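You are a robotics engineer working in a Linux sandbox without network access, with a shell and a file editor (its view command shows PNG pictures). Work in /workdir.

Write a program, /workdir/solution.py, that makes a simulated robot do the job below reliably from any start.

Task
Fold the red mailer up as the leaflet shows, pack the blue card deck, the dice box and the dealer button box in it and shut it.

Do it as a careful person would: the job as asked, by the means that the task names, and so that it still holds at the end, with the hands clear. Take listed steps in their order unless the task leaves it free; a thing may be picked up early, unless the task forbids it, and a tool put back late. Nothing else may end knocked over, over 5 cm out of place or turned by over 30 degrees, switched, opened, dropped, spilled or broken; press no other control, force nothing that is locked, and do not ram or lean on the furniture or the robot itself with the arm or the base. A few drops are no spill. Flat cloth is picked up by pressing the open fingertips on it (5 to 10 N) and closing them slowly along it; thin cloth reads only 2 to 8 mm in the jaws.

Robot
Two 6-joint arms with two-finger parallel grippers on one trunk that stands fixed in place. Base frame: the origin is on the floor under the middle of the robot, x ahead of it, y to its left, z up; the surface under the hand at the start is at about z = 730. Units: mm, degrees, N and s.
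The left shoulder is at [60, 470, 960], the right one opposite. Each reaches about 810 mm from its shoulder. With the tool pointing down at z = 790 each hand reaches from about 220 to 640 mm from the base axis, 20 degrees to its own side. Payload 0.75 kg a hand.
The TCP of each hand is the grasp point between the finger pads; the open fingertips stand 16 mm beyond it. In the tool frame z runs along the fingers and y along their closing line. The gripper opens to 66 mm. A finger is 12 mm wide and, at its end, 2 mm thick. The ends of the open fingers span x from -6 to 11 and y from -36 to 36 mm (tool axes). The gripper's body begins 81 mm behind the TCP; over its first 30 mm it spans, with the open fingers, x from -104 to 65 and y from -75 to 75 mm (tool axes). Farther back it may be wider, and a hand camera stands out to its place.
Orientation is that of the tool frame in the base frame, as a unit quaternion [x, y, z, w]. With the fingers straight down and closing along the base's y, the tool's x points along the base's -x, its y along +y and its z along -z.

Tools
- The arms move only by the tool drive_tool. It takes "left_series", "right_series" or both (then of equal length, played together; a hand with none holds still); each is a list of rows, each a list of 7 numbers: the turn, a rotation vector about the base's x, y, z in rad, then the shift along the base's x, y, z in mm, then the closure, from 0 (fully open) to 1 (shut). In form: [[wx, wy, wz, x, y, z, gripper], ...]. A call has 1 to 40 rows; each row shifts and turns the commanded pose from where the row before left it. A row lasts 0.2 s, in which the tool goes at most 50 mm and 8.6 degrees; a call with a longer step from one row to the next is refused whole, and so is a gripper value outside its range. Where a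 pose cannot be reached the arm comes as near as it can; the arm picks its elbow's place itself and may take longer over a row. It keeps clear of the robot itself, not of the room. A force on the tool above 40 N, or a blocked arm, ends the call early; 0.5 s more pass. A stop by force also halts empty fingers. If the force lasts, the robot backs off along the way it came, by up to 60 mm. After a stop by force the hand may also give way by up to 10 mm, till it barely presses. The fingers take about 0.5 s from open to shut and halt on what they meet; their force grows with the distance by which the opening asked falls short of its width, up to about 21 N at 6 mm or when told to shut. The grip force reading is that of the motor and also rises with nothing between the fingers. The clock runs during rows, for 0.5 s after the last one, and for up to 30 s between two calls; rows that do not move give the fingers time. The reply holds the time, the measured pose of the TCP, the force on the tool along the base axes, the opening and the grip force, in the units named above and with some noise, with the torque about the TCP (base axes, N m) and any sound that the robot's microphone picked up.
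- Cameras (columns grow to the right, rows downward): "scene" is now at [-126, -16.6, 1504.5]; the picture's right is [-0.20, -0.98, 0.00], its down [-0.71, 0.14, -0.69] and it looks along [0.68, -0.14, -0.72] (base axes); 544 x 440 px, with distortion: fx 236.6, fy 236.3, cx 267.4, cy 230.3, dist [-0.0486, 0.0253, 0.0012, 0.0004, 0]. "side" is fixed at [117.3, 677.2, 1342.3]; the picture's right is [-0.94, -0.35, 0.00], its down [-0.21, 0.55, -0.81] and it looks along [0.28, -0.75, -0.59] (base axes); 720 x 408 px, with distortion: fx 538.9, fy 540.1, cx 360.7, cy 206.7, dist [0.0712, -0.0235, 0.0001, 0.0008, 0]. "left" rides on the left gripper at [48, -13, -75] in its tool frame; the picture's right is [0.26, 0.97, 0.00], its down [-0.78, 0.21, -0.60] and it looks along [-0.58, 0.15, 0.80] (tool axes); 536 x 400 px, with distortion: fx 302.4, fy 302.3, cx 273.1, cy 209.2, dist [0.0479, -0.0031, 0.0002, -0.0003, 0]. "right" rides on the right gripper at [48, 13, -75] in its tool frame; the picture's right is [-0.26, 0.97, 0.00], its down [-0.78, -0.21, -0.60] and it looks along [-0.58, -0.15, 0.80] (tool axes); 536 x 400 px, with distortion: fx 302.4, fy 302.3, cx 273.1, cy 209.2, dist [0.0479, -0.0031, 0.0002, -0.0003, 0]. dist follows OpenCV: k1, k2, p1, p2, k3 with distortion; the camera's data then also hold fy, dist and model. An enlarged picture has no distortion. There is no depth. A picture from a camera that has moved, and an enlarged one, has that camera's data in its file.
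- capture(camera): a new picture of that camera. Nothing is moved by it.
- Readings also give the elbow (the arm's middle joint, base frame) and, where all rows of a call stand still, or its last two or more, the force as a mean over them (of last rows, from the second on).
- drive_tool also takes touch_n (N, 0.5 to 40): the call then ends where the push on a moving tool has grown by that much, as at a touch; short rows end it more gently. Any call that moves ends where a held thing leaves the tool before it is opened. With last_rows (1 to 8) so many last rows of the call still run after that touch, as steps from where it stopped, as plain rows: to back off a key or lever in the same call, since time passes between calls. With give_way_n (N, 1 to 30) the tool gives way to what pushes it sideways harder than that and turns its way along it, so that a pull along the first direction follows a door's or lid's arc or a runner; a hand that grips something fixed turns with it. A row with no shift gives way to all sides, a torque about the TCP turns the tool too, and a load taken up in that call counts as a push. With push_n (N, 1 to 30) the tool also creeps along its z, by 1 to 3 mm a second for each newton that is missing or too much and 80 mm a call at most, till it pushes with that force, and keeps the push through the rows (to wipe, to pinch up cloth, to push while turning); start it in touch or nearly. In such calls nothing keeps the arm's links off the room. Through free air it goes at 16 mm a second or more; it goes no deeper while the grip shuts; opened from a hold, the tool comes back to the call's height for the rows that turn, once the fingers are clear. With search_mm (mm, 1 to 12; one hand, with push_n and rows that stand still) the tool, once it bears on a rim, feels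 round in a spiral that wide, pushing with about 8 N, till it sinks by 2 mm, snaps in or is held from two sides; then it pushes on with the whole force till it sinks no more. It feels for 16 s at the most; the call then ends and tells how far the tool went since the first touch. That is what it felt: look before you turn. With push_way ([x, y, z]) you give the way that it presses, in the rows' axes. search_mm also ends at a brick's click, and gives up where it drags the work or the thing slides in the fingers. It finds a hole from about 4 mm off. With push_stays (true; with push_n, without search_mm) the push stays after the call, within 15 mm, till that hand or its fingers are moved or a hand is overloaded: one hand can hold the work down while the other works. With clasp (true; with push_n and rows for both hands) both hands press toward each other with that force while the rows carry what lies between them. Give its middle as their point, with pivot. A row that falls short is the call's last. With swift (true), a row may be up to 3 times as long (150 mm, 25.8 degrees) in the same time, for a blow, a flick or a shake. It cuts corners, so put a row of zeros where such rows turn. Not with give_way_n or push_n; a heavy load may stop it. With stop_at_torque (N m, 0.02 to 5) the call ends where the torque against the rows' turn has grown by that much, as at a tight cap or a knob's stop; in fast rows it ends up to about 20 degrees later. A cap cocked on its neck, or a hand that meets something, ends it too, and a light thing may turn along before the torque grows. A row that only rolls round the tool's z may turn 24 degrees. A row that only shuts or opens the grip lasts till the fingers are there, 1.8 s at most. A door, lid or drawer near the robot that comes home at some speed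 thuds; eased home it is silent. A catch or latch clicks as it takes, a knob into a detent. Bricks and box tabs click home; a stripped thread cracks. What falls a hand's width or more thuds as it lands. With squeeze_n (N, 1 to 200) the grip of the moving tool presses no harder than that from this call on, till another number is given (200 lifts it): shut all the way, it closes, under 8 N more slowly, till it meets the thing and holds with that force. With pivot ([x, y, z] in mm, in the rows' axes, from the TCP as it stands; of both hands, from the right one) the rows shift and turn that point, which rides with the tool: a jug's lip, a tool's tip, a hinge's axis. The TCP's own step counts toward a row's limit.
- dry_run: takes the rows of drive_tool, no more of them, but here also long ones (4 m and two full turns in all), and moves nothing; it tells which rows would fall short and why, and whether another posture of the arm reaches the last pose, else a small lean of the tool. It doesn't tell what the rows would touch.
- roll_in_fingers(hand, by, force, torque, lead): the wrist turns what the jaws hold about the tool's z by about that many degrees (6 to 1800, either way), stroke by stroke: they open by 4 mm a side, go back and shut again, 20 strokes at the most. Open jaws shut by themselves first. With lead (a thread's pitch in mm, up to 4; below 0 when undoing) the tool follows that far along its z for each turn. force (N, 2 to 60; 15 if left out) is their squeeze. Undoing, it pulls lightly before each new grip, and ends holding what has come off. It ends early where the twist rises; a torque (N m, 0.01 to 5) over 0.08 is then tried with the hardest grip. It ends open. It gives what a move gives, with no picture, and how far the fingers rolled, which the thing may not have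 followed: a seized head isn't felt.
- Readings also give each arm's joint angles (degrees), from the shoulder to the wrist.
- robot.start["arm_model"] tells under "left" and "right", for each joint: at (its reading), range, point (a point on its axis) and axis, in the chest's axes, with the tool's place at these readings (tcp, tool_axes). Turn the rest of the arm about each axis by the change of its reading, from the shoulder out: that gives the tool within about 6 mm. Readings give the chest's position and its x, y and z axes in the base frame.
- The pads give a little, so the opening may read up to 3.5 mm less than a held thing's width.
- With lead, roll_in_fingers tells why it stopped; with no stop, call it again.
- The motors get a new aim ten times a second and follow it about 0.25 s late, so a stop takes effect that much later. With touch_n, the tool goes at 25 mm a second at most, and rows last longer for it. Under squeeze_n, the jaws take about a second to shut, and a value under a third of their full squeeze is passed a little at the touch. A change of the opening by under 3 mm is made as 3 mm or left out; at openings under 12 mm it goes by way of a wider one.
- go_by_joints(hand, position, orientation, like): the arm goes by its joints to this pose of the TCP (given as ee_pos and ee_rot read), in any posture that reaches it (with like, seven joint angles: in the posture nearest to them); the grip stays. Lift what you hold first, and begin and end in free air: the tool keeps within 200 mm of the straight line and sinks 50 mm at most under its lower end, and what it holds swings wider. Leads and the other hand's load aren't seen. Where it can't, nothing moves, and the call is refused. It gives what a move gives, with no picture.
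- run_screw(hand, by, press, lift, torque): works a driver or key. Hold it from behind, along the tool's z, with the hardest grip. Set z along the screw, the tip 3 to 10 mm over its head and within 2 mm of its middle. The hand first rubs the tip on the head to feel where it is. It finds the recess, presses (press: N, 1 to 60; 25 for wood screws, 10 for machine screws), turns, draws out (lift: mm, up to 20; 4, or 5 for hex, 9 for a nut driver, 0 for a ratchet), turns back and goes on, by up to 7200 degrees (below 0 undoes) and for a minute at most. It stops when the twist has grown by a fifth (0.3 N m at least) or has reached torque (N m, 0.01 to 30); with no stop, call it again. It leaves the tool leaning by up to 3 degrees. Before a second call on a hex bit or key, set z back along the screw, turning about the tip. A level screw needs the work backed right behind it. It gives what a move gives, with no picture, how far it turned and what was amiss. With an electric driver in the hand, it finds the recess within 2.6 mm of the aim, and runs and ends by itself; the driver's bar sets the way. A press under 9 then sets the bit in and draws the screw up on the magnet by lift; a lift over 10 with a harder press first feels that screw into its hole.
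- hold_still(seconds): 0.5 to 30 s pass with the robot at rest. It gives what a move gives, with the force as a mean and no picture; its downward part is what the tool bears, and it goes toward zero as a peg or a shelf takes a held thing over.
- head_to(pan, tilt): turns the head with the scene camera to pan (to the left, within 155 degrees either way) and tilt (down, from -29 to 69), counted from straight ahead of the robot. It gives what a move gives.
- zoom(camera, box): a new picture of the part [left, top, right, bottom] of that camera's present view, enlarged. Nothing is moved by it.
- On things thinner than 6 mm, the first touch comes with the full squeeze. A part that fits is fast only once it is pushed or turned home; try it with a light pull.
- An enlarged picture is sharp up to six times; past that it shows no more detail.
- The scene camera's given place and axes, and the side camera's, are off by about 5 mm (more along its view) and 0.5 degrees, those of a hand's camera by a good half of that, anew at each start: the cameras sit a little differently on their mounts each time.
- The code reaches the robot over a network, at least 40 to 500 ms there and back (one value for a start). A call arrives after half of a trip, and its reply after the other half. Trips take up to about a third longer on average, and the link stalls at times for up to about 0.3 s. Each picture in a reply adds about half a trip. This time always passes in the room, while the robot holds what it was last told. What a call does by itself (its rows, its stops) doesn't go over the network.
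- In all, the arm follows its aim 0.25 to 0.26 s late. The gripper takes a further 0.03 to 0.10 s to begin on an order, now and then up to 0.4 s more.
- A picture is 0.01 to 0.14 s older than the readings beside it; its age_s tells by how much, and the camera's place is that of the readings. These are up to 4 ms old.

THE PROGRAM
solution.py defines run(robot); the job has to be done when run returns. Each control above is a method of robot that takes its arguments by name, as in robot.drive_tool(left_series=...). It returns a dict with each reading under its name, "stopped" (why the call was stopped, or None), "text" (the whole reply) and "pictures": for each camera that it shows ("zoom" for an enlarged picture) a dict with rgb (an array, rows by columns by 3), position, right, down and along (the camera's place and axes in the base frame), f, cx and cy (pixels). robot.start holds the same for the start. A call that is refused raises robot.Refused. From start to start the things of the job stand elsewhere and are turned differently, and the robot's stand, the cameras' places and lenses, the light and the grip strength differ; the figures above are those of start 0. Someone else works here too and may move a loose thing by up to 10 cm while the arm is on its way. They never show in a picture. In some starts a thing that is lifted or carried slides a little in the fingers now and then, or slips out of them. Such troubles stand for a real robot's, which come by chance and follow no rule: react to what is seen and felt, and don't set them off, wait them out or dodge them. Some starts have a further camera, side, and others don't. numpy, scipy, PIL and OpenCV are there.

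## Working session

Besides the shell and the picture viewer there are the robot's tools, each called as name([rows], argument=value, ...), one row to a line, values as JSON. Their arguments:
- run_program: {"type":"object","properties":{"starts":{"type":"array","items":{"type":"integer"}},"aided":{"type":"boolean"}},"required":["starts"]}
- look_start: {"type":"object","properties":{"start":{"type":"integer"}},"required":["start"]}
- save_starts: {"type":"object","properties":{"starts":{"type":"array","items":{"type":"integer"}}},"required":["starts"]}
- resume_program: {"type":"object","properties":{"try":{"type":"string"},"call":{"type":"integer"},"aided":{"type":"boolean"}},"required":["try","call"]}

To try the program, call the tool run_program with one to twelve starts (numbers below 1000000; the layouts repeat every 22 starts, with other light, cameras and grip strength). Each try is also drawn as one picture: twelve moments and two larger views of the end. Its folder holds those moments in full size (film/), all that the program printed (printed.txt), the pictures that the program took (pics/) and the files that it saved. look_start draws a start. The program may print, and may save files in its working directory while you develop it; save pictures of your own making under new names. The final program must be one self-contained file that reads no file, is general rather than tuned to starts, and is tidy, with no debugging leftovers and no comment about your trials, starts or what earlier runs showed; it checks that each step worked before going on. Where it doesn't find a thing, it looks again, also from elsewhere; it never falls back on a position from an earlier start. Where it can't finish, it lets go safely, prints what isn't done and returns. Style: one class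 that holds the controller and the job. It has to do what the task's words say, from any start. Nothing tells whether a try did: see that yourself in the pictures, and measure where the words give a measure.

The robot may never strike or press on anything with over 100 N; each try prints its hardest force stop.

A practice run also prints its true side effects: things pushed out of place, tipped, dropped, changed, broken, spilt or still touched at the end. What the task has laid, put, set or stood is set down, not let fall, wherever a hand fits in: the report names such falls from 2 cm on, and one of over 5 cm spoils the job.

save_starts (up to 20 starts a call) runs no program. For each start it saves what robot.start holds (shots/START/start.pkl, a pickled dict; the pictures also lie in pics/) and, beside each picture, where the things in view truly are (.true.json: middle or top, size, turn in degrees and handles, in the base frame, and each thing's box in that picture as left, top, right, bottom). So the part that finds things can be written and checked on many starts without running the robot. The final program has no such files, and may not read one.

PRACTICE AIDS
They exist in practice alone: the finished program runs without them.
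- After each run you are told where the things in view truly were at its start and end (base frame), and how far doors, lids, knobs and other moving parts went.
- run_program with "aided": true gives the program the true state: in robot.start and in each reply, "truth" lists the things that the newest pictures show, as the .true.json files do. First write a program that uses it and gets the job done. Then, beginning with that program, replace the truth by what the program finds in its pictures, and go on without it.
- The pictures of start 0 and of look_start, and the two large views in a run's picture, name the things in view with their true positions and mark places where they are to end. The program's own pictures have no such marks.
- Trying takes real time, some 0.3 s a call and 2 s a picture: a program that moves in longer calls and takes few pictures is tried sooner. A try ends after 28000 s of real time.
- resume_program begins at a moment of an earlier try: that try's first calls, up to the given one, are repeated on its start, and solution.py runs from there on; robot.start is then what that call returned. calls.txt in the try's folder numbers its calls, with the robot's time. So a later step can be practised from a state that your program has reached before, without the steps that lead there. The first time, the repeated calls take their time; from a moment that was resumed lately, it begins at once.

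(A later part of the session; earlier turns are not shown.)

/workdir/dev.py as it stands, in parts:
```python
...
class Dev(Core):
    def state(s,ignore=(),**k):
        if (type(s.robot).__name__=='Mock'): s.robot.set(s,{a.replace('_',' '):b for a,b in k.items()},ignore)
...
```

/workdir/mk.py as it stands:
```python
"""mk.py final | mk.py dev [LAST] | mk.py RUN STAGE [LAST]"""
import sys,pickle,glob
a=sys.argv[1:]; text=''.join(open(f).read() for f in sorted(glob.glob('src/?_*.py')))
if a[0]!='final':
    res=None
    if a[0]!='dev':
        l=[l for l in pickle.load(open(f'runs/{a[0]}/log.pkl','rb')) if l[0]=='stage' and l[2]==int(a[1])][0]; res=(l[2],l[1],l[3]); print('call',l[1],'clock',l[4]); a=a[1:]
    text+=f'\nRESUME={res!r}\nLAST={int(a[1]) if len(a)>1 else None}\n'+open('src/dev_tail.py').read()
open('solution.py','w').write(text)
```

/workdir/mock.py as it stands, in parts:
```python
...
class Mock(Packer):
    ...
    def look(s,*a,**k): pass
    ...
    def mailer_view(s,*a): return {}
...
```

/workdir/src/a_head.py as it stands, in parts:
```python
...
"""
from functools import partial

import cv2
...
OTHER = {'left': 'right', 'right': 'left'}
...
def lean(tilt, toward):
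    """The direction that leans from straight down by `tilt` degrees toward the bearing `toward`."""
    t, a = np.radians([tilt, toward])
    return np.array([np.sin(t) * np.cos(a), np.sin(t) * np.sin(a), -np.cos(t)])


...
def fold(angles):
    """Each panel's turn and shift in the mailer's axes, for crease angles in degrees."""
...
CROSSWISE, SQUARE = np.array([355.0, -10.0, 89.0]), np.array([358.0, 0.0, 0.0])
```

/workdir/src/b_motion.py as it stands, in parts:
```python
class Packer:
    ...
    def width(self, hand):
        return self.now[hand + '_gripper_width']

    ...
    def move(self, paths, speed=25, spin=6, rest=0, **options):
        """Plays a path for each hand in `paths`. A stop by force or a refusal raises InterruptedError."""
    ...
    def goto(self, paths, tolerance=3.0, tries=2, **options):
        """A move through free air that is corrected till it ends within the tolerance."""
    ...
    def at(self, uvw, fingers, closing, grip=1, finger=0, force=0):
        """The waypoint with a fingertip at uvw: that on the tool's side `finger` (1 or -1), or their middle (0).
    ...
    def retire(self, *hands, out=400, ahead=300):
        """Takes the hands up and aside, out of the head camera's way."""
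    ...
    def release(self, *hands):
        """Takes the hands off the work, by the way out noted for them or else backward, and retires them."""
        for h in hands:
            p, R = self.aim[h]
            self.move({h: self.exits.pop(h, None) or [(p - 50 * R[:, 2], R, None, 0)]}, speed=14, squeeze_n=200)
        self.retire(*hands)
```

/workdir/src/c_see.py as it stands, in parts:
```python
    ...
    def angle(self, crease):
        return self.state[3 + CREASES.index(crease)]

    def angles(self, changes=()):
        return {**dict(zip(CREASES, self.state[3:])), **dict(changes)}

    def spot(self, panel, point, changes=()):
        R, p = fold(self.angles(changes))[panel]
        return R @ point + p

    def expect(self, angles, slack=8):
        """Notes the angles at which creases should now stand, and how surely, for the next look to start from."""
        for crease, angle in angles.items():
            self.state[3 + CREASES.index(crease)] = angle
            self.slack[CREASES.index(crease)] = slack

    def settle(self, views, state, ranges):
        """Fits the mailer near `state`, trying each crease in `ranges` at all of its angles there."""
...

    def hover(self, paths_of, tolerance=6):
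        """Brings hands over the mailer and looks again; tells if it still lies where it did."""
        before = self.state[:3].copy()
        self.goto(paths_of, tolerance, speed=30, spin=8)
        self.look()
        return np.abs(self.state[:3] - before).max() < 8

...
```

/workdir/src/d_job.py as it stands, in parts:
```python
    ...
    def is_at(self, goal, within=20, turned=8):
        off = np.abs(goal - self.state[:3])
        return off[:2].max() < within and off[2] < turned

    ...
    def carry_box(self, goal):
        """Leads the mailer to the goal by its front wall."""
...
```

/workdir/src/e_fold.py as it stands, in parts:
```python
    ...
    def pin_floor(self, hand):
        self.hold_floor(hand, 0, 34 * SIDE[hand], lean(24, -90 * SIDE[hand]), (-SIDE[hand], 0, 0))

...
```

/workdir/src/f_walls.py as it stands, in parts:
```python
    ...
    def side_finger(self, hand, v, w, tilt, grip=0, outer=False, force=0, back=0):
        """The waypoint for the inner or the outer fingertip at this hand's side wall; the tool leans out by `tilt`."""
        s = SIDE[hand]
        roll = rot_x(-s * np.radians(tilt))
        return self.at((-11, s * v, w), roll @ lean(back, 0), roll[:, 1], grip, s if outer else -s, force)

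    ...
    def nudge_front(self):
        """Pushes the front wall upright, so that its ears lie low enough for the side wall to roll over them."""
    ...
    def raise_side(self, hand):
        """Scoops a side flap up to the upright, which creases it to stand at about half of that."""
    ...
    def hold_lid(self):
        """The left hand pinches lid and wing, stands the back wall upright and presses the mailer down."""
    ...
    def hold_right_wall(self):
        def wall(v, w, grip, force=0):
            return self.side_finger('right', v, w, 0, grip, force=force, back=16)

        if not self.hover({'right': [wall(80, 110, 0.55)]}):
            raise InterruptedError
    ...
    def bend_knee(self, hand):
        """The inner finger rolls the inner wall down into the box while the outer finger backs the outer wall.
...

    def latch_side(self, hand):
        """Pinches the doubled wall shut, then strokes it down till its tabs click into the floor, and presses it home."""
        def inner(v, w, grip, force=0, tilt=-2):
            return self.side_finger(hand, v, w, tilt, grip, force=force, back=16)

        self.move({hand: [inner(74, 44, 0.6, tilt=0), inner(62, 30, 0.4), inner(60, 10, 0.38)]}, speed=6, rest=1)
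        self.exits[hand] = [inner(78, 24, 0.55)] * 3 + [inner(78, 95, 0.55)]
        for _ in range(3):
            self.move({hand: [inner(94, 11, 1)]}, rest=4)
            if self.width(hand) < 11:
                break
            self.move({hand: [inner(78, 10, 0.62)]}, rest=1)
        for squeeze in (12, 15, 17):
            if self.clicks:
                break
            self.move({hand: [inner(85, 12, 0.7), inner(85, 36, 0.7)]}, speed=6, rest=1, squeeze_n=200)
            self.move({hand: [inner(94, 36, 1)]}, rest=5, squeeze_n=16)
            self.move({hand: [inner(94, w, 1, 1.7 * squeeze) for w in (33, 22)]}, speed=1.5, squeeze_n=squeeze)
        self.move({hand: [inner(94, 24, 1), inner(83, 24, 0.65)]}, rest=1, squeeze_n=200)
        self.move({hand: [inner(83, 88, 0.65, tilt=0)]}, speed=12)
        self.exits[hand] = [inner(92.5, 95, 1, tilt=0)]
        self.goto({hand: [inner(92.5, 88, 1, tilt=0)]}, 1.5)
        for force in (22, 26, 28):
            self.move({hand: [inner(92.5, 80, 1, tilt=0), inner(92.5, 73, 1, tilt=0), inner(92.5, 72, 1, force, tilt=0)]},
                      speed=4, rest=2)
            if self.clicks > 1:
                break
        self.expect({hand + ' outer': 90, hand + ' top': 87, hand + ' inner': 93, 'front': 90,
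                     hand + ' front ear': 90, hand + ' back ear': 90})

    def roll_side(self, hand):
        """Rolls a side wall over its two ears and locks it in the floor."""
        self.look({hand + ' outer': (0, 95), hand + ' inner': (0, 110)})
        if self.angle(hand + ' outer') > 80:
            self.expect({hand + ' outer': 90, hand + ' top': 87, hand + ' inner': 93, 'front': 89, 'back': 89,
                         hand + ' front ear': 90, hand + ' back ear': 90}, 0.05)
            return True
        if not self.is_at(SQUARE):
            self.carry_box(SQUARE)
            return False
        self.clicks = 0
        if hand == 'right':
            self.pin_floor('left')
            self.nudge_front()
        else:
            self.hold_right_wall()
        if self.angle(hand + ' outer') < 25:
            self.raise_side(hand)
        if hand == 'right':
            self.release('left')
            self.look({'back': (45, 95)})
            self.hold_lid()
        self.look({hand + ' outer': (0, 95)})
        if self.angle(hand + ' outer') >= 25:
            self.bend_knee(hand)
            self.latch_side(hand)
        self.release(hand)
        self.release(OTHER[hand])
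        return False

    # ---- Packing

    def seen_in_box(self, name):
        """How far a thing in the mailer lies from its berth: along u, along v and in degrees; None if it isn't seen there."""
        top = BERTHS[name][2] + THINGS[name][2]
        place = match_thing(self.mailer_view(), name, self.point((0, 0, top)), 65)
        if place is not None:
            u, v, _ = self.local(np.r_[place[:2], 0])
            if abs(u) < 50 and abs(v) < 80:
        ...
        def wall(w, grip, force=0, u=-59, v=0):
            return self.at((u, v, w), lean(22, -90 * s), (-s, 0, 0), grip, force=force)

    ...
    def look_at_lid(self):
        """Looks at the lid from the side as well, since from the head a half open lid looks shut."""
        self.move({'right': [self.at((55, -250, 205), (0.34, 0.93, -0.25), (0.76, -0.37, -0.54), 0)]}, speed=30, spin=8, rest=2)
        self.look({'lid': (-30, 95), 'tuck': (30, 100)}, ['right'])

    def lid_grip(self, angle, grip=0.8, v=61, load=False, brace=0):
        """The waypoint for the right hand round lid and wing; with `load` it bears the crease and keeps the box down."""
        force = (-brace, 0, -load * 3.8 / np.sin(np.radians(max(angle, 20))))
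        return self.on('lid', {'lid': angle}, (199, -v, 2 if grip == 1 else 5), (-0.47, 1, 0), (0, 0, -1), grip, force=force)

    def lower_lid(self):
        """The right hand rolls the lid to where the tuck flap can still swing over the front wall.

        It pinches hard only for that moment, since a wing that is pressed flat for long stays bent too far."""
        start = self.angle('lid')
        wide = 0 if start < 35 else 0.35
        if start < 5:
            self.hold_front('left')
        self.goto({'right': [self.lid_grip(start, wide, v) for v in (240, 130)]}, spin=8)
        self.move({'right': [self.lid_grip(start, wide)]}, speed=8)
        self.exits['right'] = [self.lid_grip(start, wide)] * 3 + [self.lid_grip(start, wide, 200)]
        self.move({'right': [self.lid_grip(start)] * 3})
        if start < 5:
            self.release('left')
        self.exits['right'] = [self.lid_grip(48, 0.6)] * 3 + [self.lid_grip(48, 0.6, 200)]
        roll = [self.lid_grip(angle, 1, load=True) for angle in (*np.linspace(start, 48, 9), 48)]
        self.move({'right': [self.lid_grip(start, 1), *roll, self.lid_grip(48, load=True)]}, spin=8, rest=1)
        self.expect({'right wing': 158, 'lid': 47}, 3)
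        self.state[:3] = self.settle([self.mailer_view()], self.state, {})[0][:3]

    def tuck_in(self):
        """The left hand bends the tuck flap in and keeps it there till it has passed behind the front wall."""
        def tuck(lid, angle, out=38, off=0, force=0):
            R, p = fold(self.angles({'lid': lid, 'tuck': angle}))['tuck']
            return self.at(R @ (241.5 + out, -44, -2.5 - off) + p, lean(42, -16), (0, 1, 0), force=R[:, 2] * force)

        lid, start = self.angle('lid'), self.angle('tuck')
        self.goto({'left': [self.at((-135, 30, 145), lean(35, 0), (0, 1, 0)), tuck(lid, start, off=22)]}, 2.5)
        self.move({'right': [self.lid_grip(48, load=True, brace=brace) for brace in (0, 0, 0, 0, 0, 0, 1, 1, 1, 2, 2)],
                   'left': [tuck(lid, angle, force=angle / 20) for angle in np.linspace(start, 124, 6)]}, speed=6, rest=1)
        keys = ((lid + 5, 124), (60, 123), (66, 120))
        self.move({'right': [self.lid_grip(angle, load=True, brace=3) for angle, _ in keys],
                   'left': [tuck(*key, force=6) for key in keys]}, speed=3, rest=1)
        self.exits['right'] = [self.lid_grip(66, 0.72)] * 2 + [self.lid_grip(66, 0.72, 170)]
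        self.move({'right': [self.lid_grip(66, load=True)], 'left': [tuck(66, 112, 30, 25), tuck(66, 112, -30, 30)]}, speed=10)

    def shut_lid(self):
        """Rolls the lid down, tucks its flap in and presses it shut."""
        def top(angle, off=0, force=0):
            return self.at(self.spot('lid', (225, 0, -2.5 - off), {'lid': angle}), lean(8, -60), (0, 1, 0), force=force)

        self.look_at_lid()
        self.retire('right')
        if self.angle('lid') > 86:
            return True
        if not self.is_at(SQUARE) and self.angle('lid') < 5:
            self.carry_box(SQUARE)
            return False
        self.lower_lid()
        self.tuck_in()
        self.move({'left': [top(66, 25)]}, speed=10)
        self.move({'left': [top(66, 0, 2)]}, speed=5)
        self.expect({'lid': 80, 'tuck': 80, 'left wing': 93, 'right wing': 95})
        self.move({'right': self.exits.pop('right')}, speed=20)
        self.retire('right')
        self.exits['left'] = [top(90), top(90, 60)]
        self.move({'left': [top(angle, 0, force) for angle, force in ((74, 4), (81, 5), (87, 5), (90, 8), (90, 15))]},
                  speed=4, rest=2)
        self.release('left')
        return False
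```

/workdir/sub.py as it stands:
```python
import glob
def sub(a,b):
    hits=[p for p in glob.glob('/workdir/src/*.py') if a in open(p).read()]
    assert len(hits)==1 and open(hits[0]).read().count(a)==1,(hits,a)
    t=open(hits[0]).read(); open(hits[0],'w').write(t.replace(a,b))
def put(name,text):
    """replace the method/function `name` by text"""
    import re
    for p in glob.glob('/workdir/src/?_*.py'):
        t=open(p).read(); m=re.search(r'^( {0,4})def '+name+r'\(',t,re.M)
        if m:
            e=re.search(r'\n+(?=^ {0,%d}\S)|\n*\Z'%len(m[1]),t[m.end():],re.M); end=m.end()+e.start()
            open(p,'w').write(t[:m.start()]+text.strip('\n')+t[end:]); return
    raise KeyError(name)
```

View /tmp/a.png

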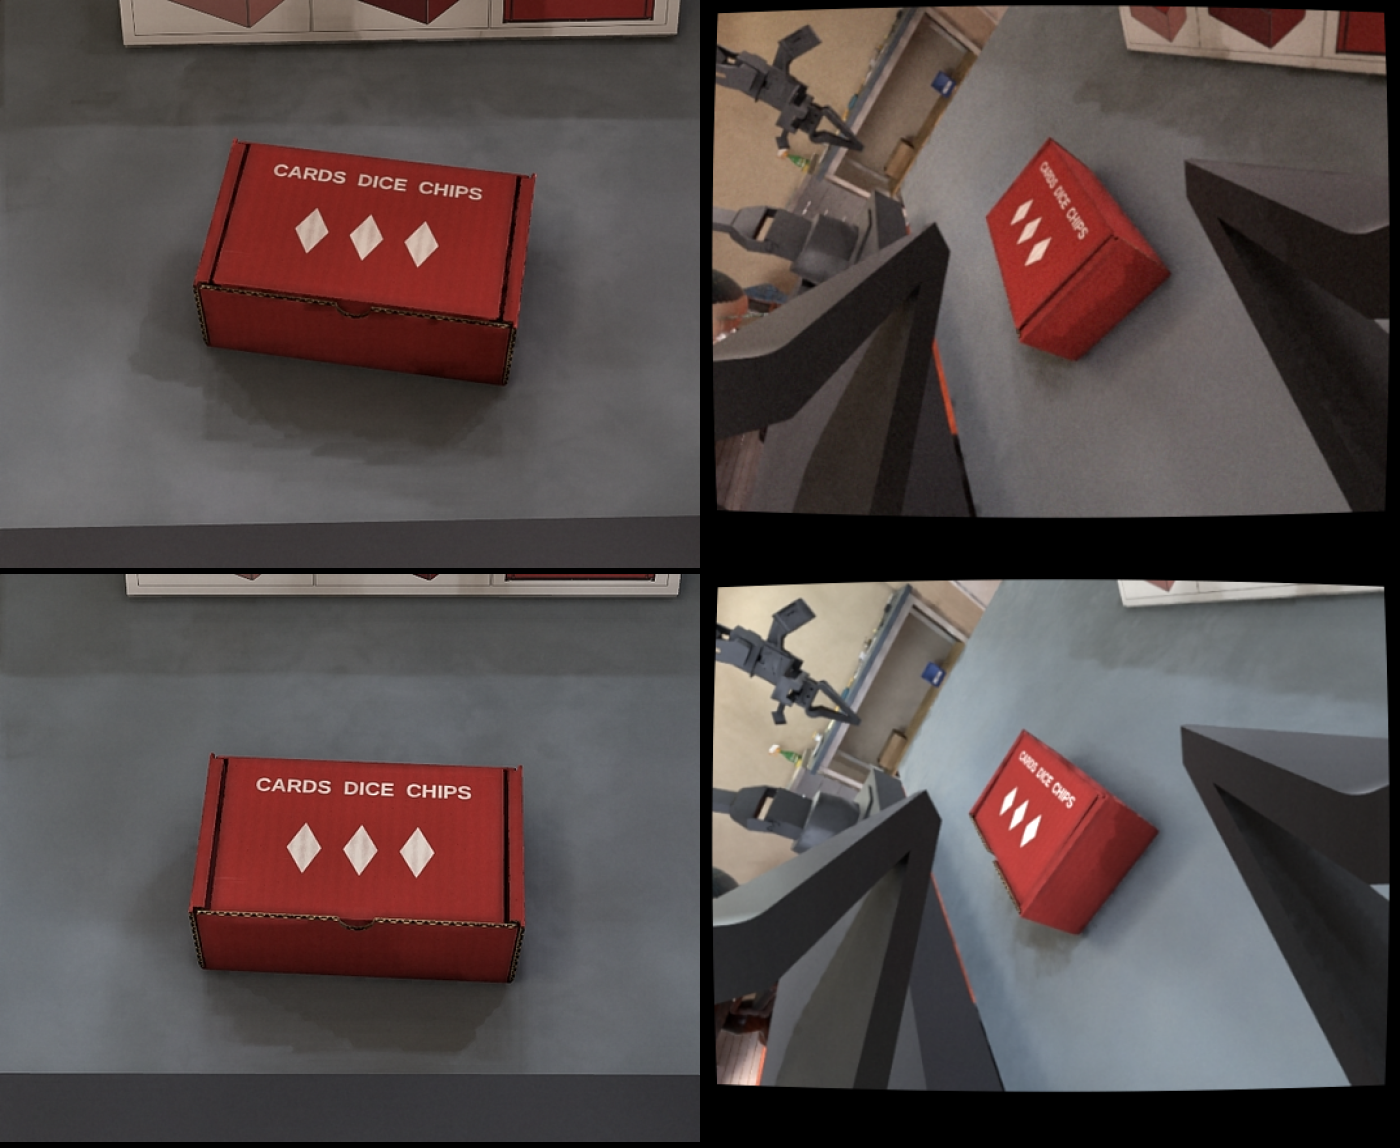

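```bash
cd /workdir && python - <<'E'
from sub import *
sub("""    def hover(self, paths_of, tolerance=6):""",'''    def follow(self):
        """Brings only the mailer's place up to date, for when the hands hide too much to tell its creases."""
        self.state[:3] = self.settle([self.mailer_view()], self.state, {})[0][:3]

    def hover(self, paths_of, tolerance=6):''')
sub("""        self.state[:3] = self.settle([self.mailer_view()], self.state, {})[0][:3]

    def tuck_in""","""        self.follow()

    def tuck_in""")
put('tuck_in','''
    def tuck_in(self):
        """The left hand bends the tuck flap in and keeps it there till it has passed behind the front wall."""
        def tuck(lid, angle, out=38, off=0, force=0):
            R, p = fold(self.angles({'lid': lid, 'tuck': angle}))['tuck']
            return self.at(R @ (241.5 + out, -44, -2.5 - off) + p, lean(42, -16), (0, 1, 0), force=R[:, 2] * force)

        lid, start, keys = self.angle('lid'), self.angle('tuck'), ((52, 124), (60, 123), (66, 120))
        roll = [self.lid_grip(angle, load=True, brace=3) for angle, _ in keys] + [self.lid_grip(66, load=True)]
        way_out = [self.lid_grip(66, 0.72)] * 2 + [self.lid_grip(66, 0.72, 170)]
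        self.goto({'left': [self.at((-135, 30, 145), lean(35, 0), (0, 1, 0)), tuck(lid, start, off=22)]}, 2.5)
        self.move({'right': [self.lid_grip(48, load=True, brace=brace) for brace in [0] * 6 + [1, 1, 1, 2, 2]],
                   'left': [tuck(lid, angle, force=angle / 20) for angle in np.linspace(start, 124, 6)]},
                  speed=6, rest=1)
        self.expect({'tuck': 118})
        self.follow()
        self.move({'right': roll[:-1], 'left': [tuck(*key, force=6) for key in keys]}, speed=3, rest=1)
        self.exits['right'] = way_out
        self.move({'right': roll[-1:], 'left': [tuck(66, 112, 30, 25), tuck(66, 112, -30, 30)]}, speed=10)
        self.expect({'lid': 66, 'tuck': 105, 'right wing': 97})
''')
put('shut_lid','''
    def press_lid(self):
        """The left hand takes the lid over, with its tuck flap behind the front wall, and presses it home."""
        def top(angle, off=0, force=0):
            return self.at(self.spot('lid', (217, 0, -2.5 - off), {'lid': angle}), lean(8, -60), (0, 1, 0), force=force)

        start = min(self.angle('lid'), 87)
        self.move({'left': [top(start, 25)]}, speed=15)
        self.move({'left': [top(start, 0, 2)]}, speed=5)
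        if 'right' in self.exits:
            self.release('right')
        self.exits['left'] = [top(90), top(90, 60)]
        keys = ((74, 4), (81, 5), (87, 5), (90, 8), (90, 15))
        self.move({'left': [top(angle, 0, force) for angle, force in keys if angle > start]}, speed=4, rest=2)
        self.release('left')
        self.expect({'lid': 85, 'tuck': 85})

    def shut_lid(self):
        """Rolls the lid down and tucks its flap in; after a new look, presses it home once more."""
        self.look_at_lid()
        if self.angle('lid') > 56:
            self.press_lid()
            self.look_at_lid()
            return self.angle('lid') > 86
        if self.is_at(SQUARE) or self.angle('lid') > 5:
            self.lower_lid()
            self.tuck_in()
            self.press_lid()
        else:
            self.carry_box(SQUARE)
        return False
''')
sub("""        self.look({'lid': (-30, 95), 'tuck': (30, 100)}, ['right'])
""","""        self.look({'lid': (-30, 95), 'tuck': (30, 100)}, ['right'])
        self.retire('right')
""")
put('latch_side','''
    def wall_finger(self, hand, v, w, grip, force=0, tilt=-2):
        return self.side_finger(hand, v, w, tilt, grip, force=force, back=16)

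    def double_side(self, hand):
        """Pinches the rolled wall shut round its ears."""
        inner = partial(self.wall_finger, hand)
        self.move({hand: [inner(74, 44, 0.6, tilt=0), inner(62, 30, 0.4), inner(60, 10, 0.38)]}, speed=6, rest=1)
        self.exits[hand] = [inner(78, 24, 0.55)] * 3 + [inner(78, 95, 0.55)]
        for _ in range(3):
            self.move({hand: [inner(94, 11, 1)]}, rest=4)
            if self.width(hand) < 11:
                break
            self.move({hand: [inner(78, 10, 0.62)]}, rest=1)

    def latch_side(self, hand):
        """Strokes the doubled wall down till its tabs click into the floor, and presses it home."""
        inner = partial(self.wall_finger, hand)
        self.exits[hand] = [inner(78, 24, 0.55)] * 3 + [inner(78, 95, 0.55)]
        for squeeze in (12, 15, 17):
            if self.clicks:
                break
            self.move({hand: [inner(85, 12, 0.7), inner(85, 36, 0.7)]}, speed=6, rest=1, squeeze_n=200)
            self.move({hand: [inner(94, 36, 1)]}, rest=5, squeeze_n=16)
            with suppress(InterruptedError):
                self.move({hand: [inner(94, w, 1, 1.7 * squeeze) for w in (33, 22)]}, speed=1.5, squeeze_n=squeeze)
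        self.move({hand: [inner(94, 24, 1), inner(83, 24, 0.65)]}, rest=1, squeeze_n=200)
        self.move({hand: [inner(83, 88, 0.65, tilt=0)]}, speed=12)
        self.exits[hand] = [inner(92.5, 95, 1, tilt=0)]
        self.goto({hand: [inner(92.5, 88, 1, tilt=0)]}, 1.5)
        for force in (22, 26, 28):
            press = [inner(92.5, w, 1, f, tilt=0) for w, f in ((80, 0), (73, 0), (72, force))]
            self.move({hand: press}, speed=4, rest=2)
            if self.clicks > 1:
                break
        self.expect({hand + ' outer': 90, hand + ' top': 87, hand + ' inner': 93, 'front': 90,
                     hand + ' front ear': 90, hand + ' back ear': 90})
''')
put('roll_side','''
    def roll_side(self, hand):
        """Rolls a side wall over its two ears and locks it in the floor."""
        self.look({hand + ' outer': (0, 95), hand + ' inner': (0, 110)})
        doubled = self.angle(hand + ' outer') > 80
        if doubled and (self.clicks > 1 or self.attempt > 4):
            self.expect({hand + ' outer': 90, hand + ' top': 90, hand + ' inner': 90, 'front': 89, 'back': 90,
                         hand + ' front ear': 90, hand + ' back ear': 90}, 0.05)
            self.clicks = 0
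            return True
        if not self.is_at(SQUARE):
            self.carry_box(SQUARE)
            return False
        if hand == 'left':
            self.hold_right_wall()
        elif self.angle('right outer') < 25 or self.angle('front') < 83:
            self.pin_floor('left')
            self.nudge_front()
        if self.angle(hand + ' outer') < 25:
            self.raise_side(hand)
        if hand == 'right':
            if 'left' in self.exits:
                self.release('left')
            self.look({'back': (45, 95)})
            self.hold_lid()
        self.look({hand + ' outer': (0, 95)})
        if doubled:
            self.goto({hand: [self.wall_finger(hand, 85, w, 0.7) for w in (130, 90)]})
            self.latch_side(hand)
        elif self.angle(hand + ' outer') >= 25:
            self.clicks = 0
            self.bend_knee(hand)
            self.double_side(hand)
            self.latch_side(hand)
        self.release(hand)
        self.release(OTHER[hand])
        return False
''')
sub("from functools import partial\n","from contextlib import suppress\nfrom functools import partial\n")
sub("""        def wall(v, w, grip, force=0):
            return self.side_finger('right', v, w, 0, grip, force=force, back=16)

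        if not""","""        wall = partial(self.wall_finger, 'right', tilt=0)
        if not""")
E
python mk.py 064_start24 15; grep -n "'back': 89" src/*.py
```

```text
call 416 clock 1037.8
```

```bash
cd /workdir && ls && wc -l src/*.py solution.py
```

```text
ba.py
core.py
dev.py
fin.py
kin.py
lg.py
mk.py
mock.py
mont.py
off.py
old
pics
rs.sh
runs
shots
solution.py
src
start0
sub.py
vis0.py
x
xp.py
    454 src/a_head.py
    169 src/b_motion.py
    214 src/c_see.py
    169 src/d_job.py
     88 src/dev_tail.py
    208 src/e_fold.py
    388 src/f_walls.py
     49 src/z_end.py
   1742 solution.py
   3481 total
```

resume_program(try="064_start24", call=416, aided=true)

```text
start 24: the program ran to its end; ended at 1557 s after 165 calls; force stops 0; side effects: none; picture: runs/065_start24/film.png
truly, at the start (base frame, mm): red mailer middle [296.0, -7.0, 731.0], turned -60.0 degrees; blue card deck middle [459.0, 239.0, 739.0], turned 41.0 degrees; red mailer inside top [299.0, -5.0, 733.0], turned -60.0 degrees; dice box middle [395.0, -288.0, 739.0], turned 5.0 degrees; dealer button box middle [574.0, -313.0, 738.0], turned 63.0 degrees; red mailer right inner wall middle [397.0, -187.0, 731.0], turned to 0.0 degrees (shut 90.0, open 0.0); red mailer right wall top middle [379.0, -155.0, 731.0], turned to 0.0 degrees (shut 90.0, open 0.0); red mailer right outer wall middle [361.0, -122.0, 731.0], turned to -0.0 degrees (shut 90.0, open 0.0); red mailer right front ear middle [276.0, -158.0, 731.0], turned to -0.0 degrees (shut 90.0, open 0.0); red mailer right back ear middle [435.0, -67.0, 731.0], turned to 0.0 degrees (shut 90.0, open 0.0); red mailer left outer wall middle [230.0, 108.0, 731.0], turned to -0.0 degrees (shut 90.0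, open 0.0); red mailer back wall middle [377.0, 39.0, 731.0], turned to -0.0 degrees (shut 90.0, open 0.0); red mailer left back ear middle [315.0, 144.0, 731.0], turned to 0.0 degrees (shut 90.0, open 0.0); red mailer left wall top middle [212.0, 141.0, 731.0], turned to 0.0 degrees (shut 90.0, open 0.0); red mailer front wall middle [215.0, -53.0, 731.0], turned to 0.0 degrees (shut 90.0, open 0.0); red mailer left front ear middle [156.0, 54.0, 731.0], turned to -0.0 degrees (shut 90.0, open 0.0)
truly, at the end (base frame, mm): red mailer middle [565.0, 117.0, 731.0], turned -91.0 degrees; blue card deck middle [570.0, 146.0, 742.0], turned 91.0 degrees; red mailer inside top [569.0, 117.0, 733.0], turned -91.0 degrees; dice box middle [570.0, 70.0, 742.0], turned 1.0 degrees; dealer button box middle [572.0, 148.0, 759.0], turned 90.0 degrees; red mailer left front ear middle [534.0, 213.0, 764.0], turned to 89.5 degrees (shut 90.0, open 0.0); red mailer left lid wing middle [562.0, 203.0, 811.0], turned to 92.3 degrees (shut 90.0, open 0.0); red mailer tuck flap middle [497.0, 118.0, 858.0], turned to 44.6 degrees (shut 90.0, open 0.0); red mailer left wall top middle [566.0, 213.0, 799.0], turned to 92.7 degrees (shut 90.0, open 0.0); red mailer left outer wall middle [566.0, 216.0, 766.0], turned to 89.6 degrees (shut 90.0, open 0.0); red mailer left inner wall middle [566.0, 209.0, 766.0], turned to 86.7 degrees (shut 90.0, open 0.0); red mailer front wall middle [506.0, 118.0, 765.0], turned to 91.0 degrees (shut 90.0, open 0.0); red mailer left back ear middle [598.0, 212.0, 764.0], turned to 89.5 degrees (shut 90.0, open 0.0); red mailer lid middle [575.0, 117.0, 832.0], turned to 54.7 degrees (shut 90.0, open 0.0); blue charger middle [35.0, -672.0, 747.0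], turned -108.0 degrees
truly, parts that move: red mailer right inner wall turns from 90 (shut) to 0 (open) degrees: 0 at the start, -0.2 to 110.2 on the way, 87.5 at the end; red mailer right wall top turns from 90 (shut) to 0 (open) degrees: 0 at the start, -1.6 to 99.3 on the way, 91.9 at the end; red mailer right outer wall turns from 90 (shut) to 0 (open) degrees: -0 at the start, -0 to 90.4 on the way, 89.6 at the end; red mailer right front ear turns from 90 (shut) to 0 (open) degrees: -0 at the start, -72.8 to 168.9 on the way, 89.5 at the end; red mailer right back ear turns from 90 (shut) to 0 (open) degrees: 0 at the start, -17.7 to 161.1 on the way, 89.5 at the end; red mailer left outer wall turns from 90 (shut) to 0 (open) degrees: -0 at the start, -0.1 to 90.4 on the way, 89.6 at the end; red mailer back wall turns from 90 (shut) to 0 (open) degrees: -0 at the start, -0 to 143.6 on the way, 91.1 at the end; red mailer left back ear turns from 90 (shut) to 0 (open) degrees: 0 at the start, -17.7 to 156.9 on the way, 89.5 at the end
FAILED 15 RuntimeError: no attempt worked
```

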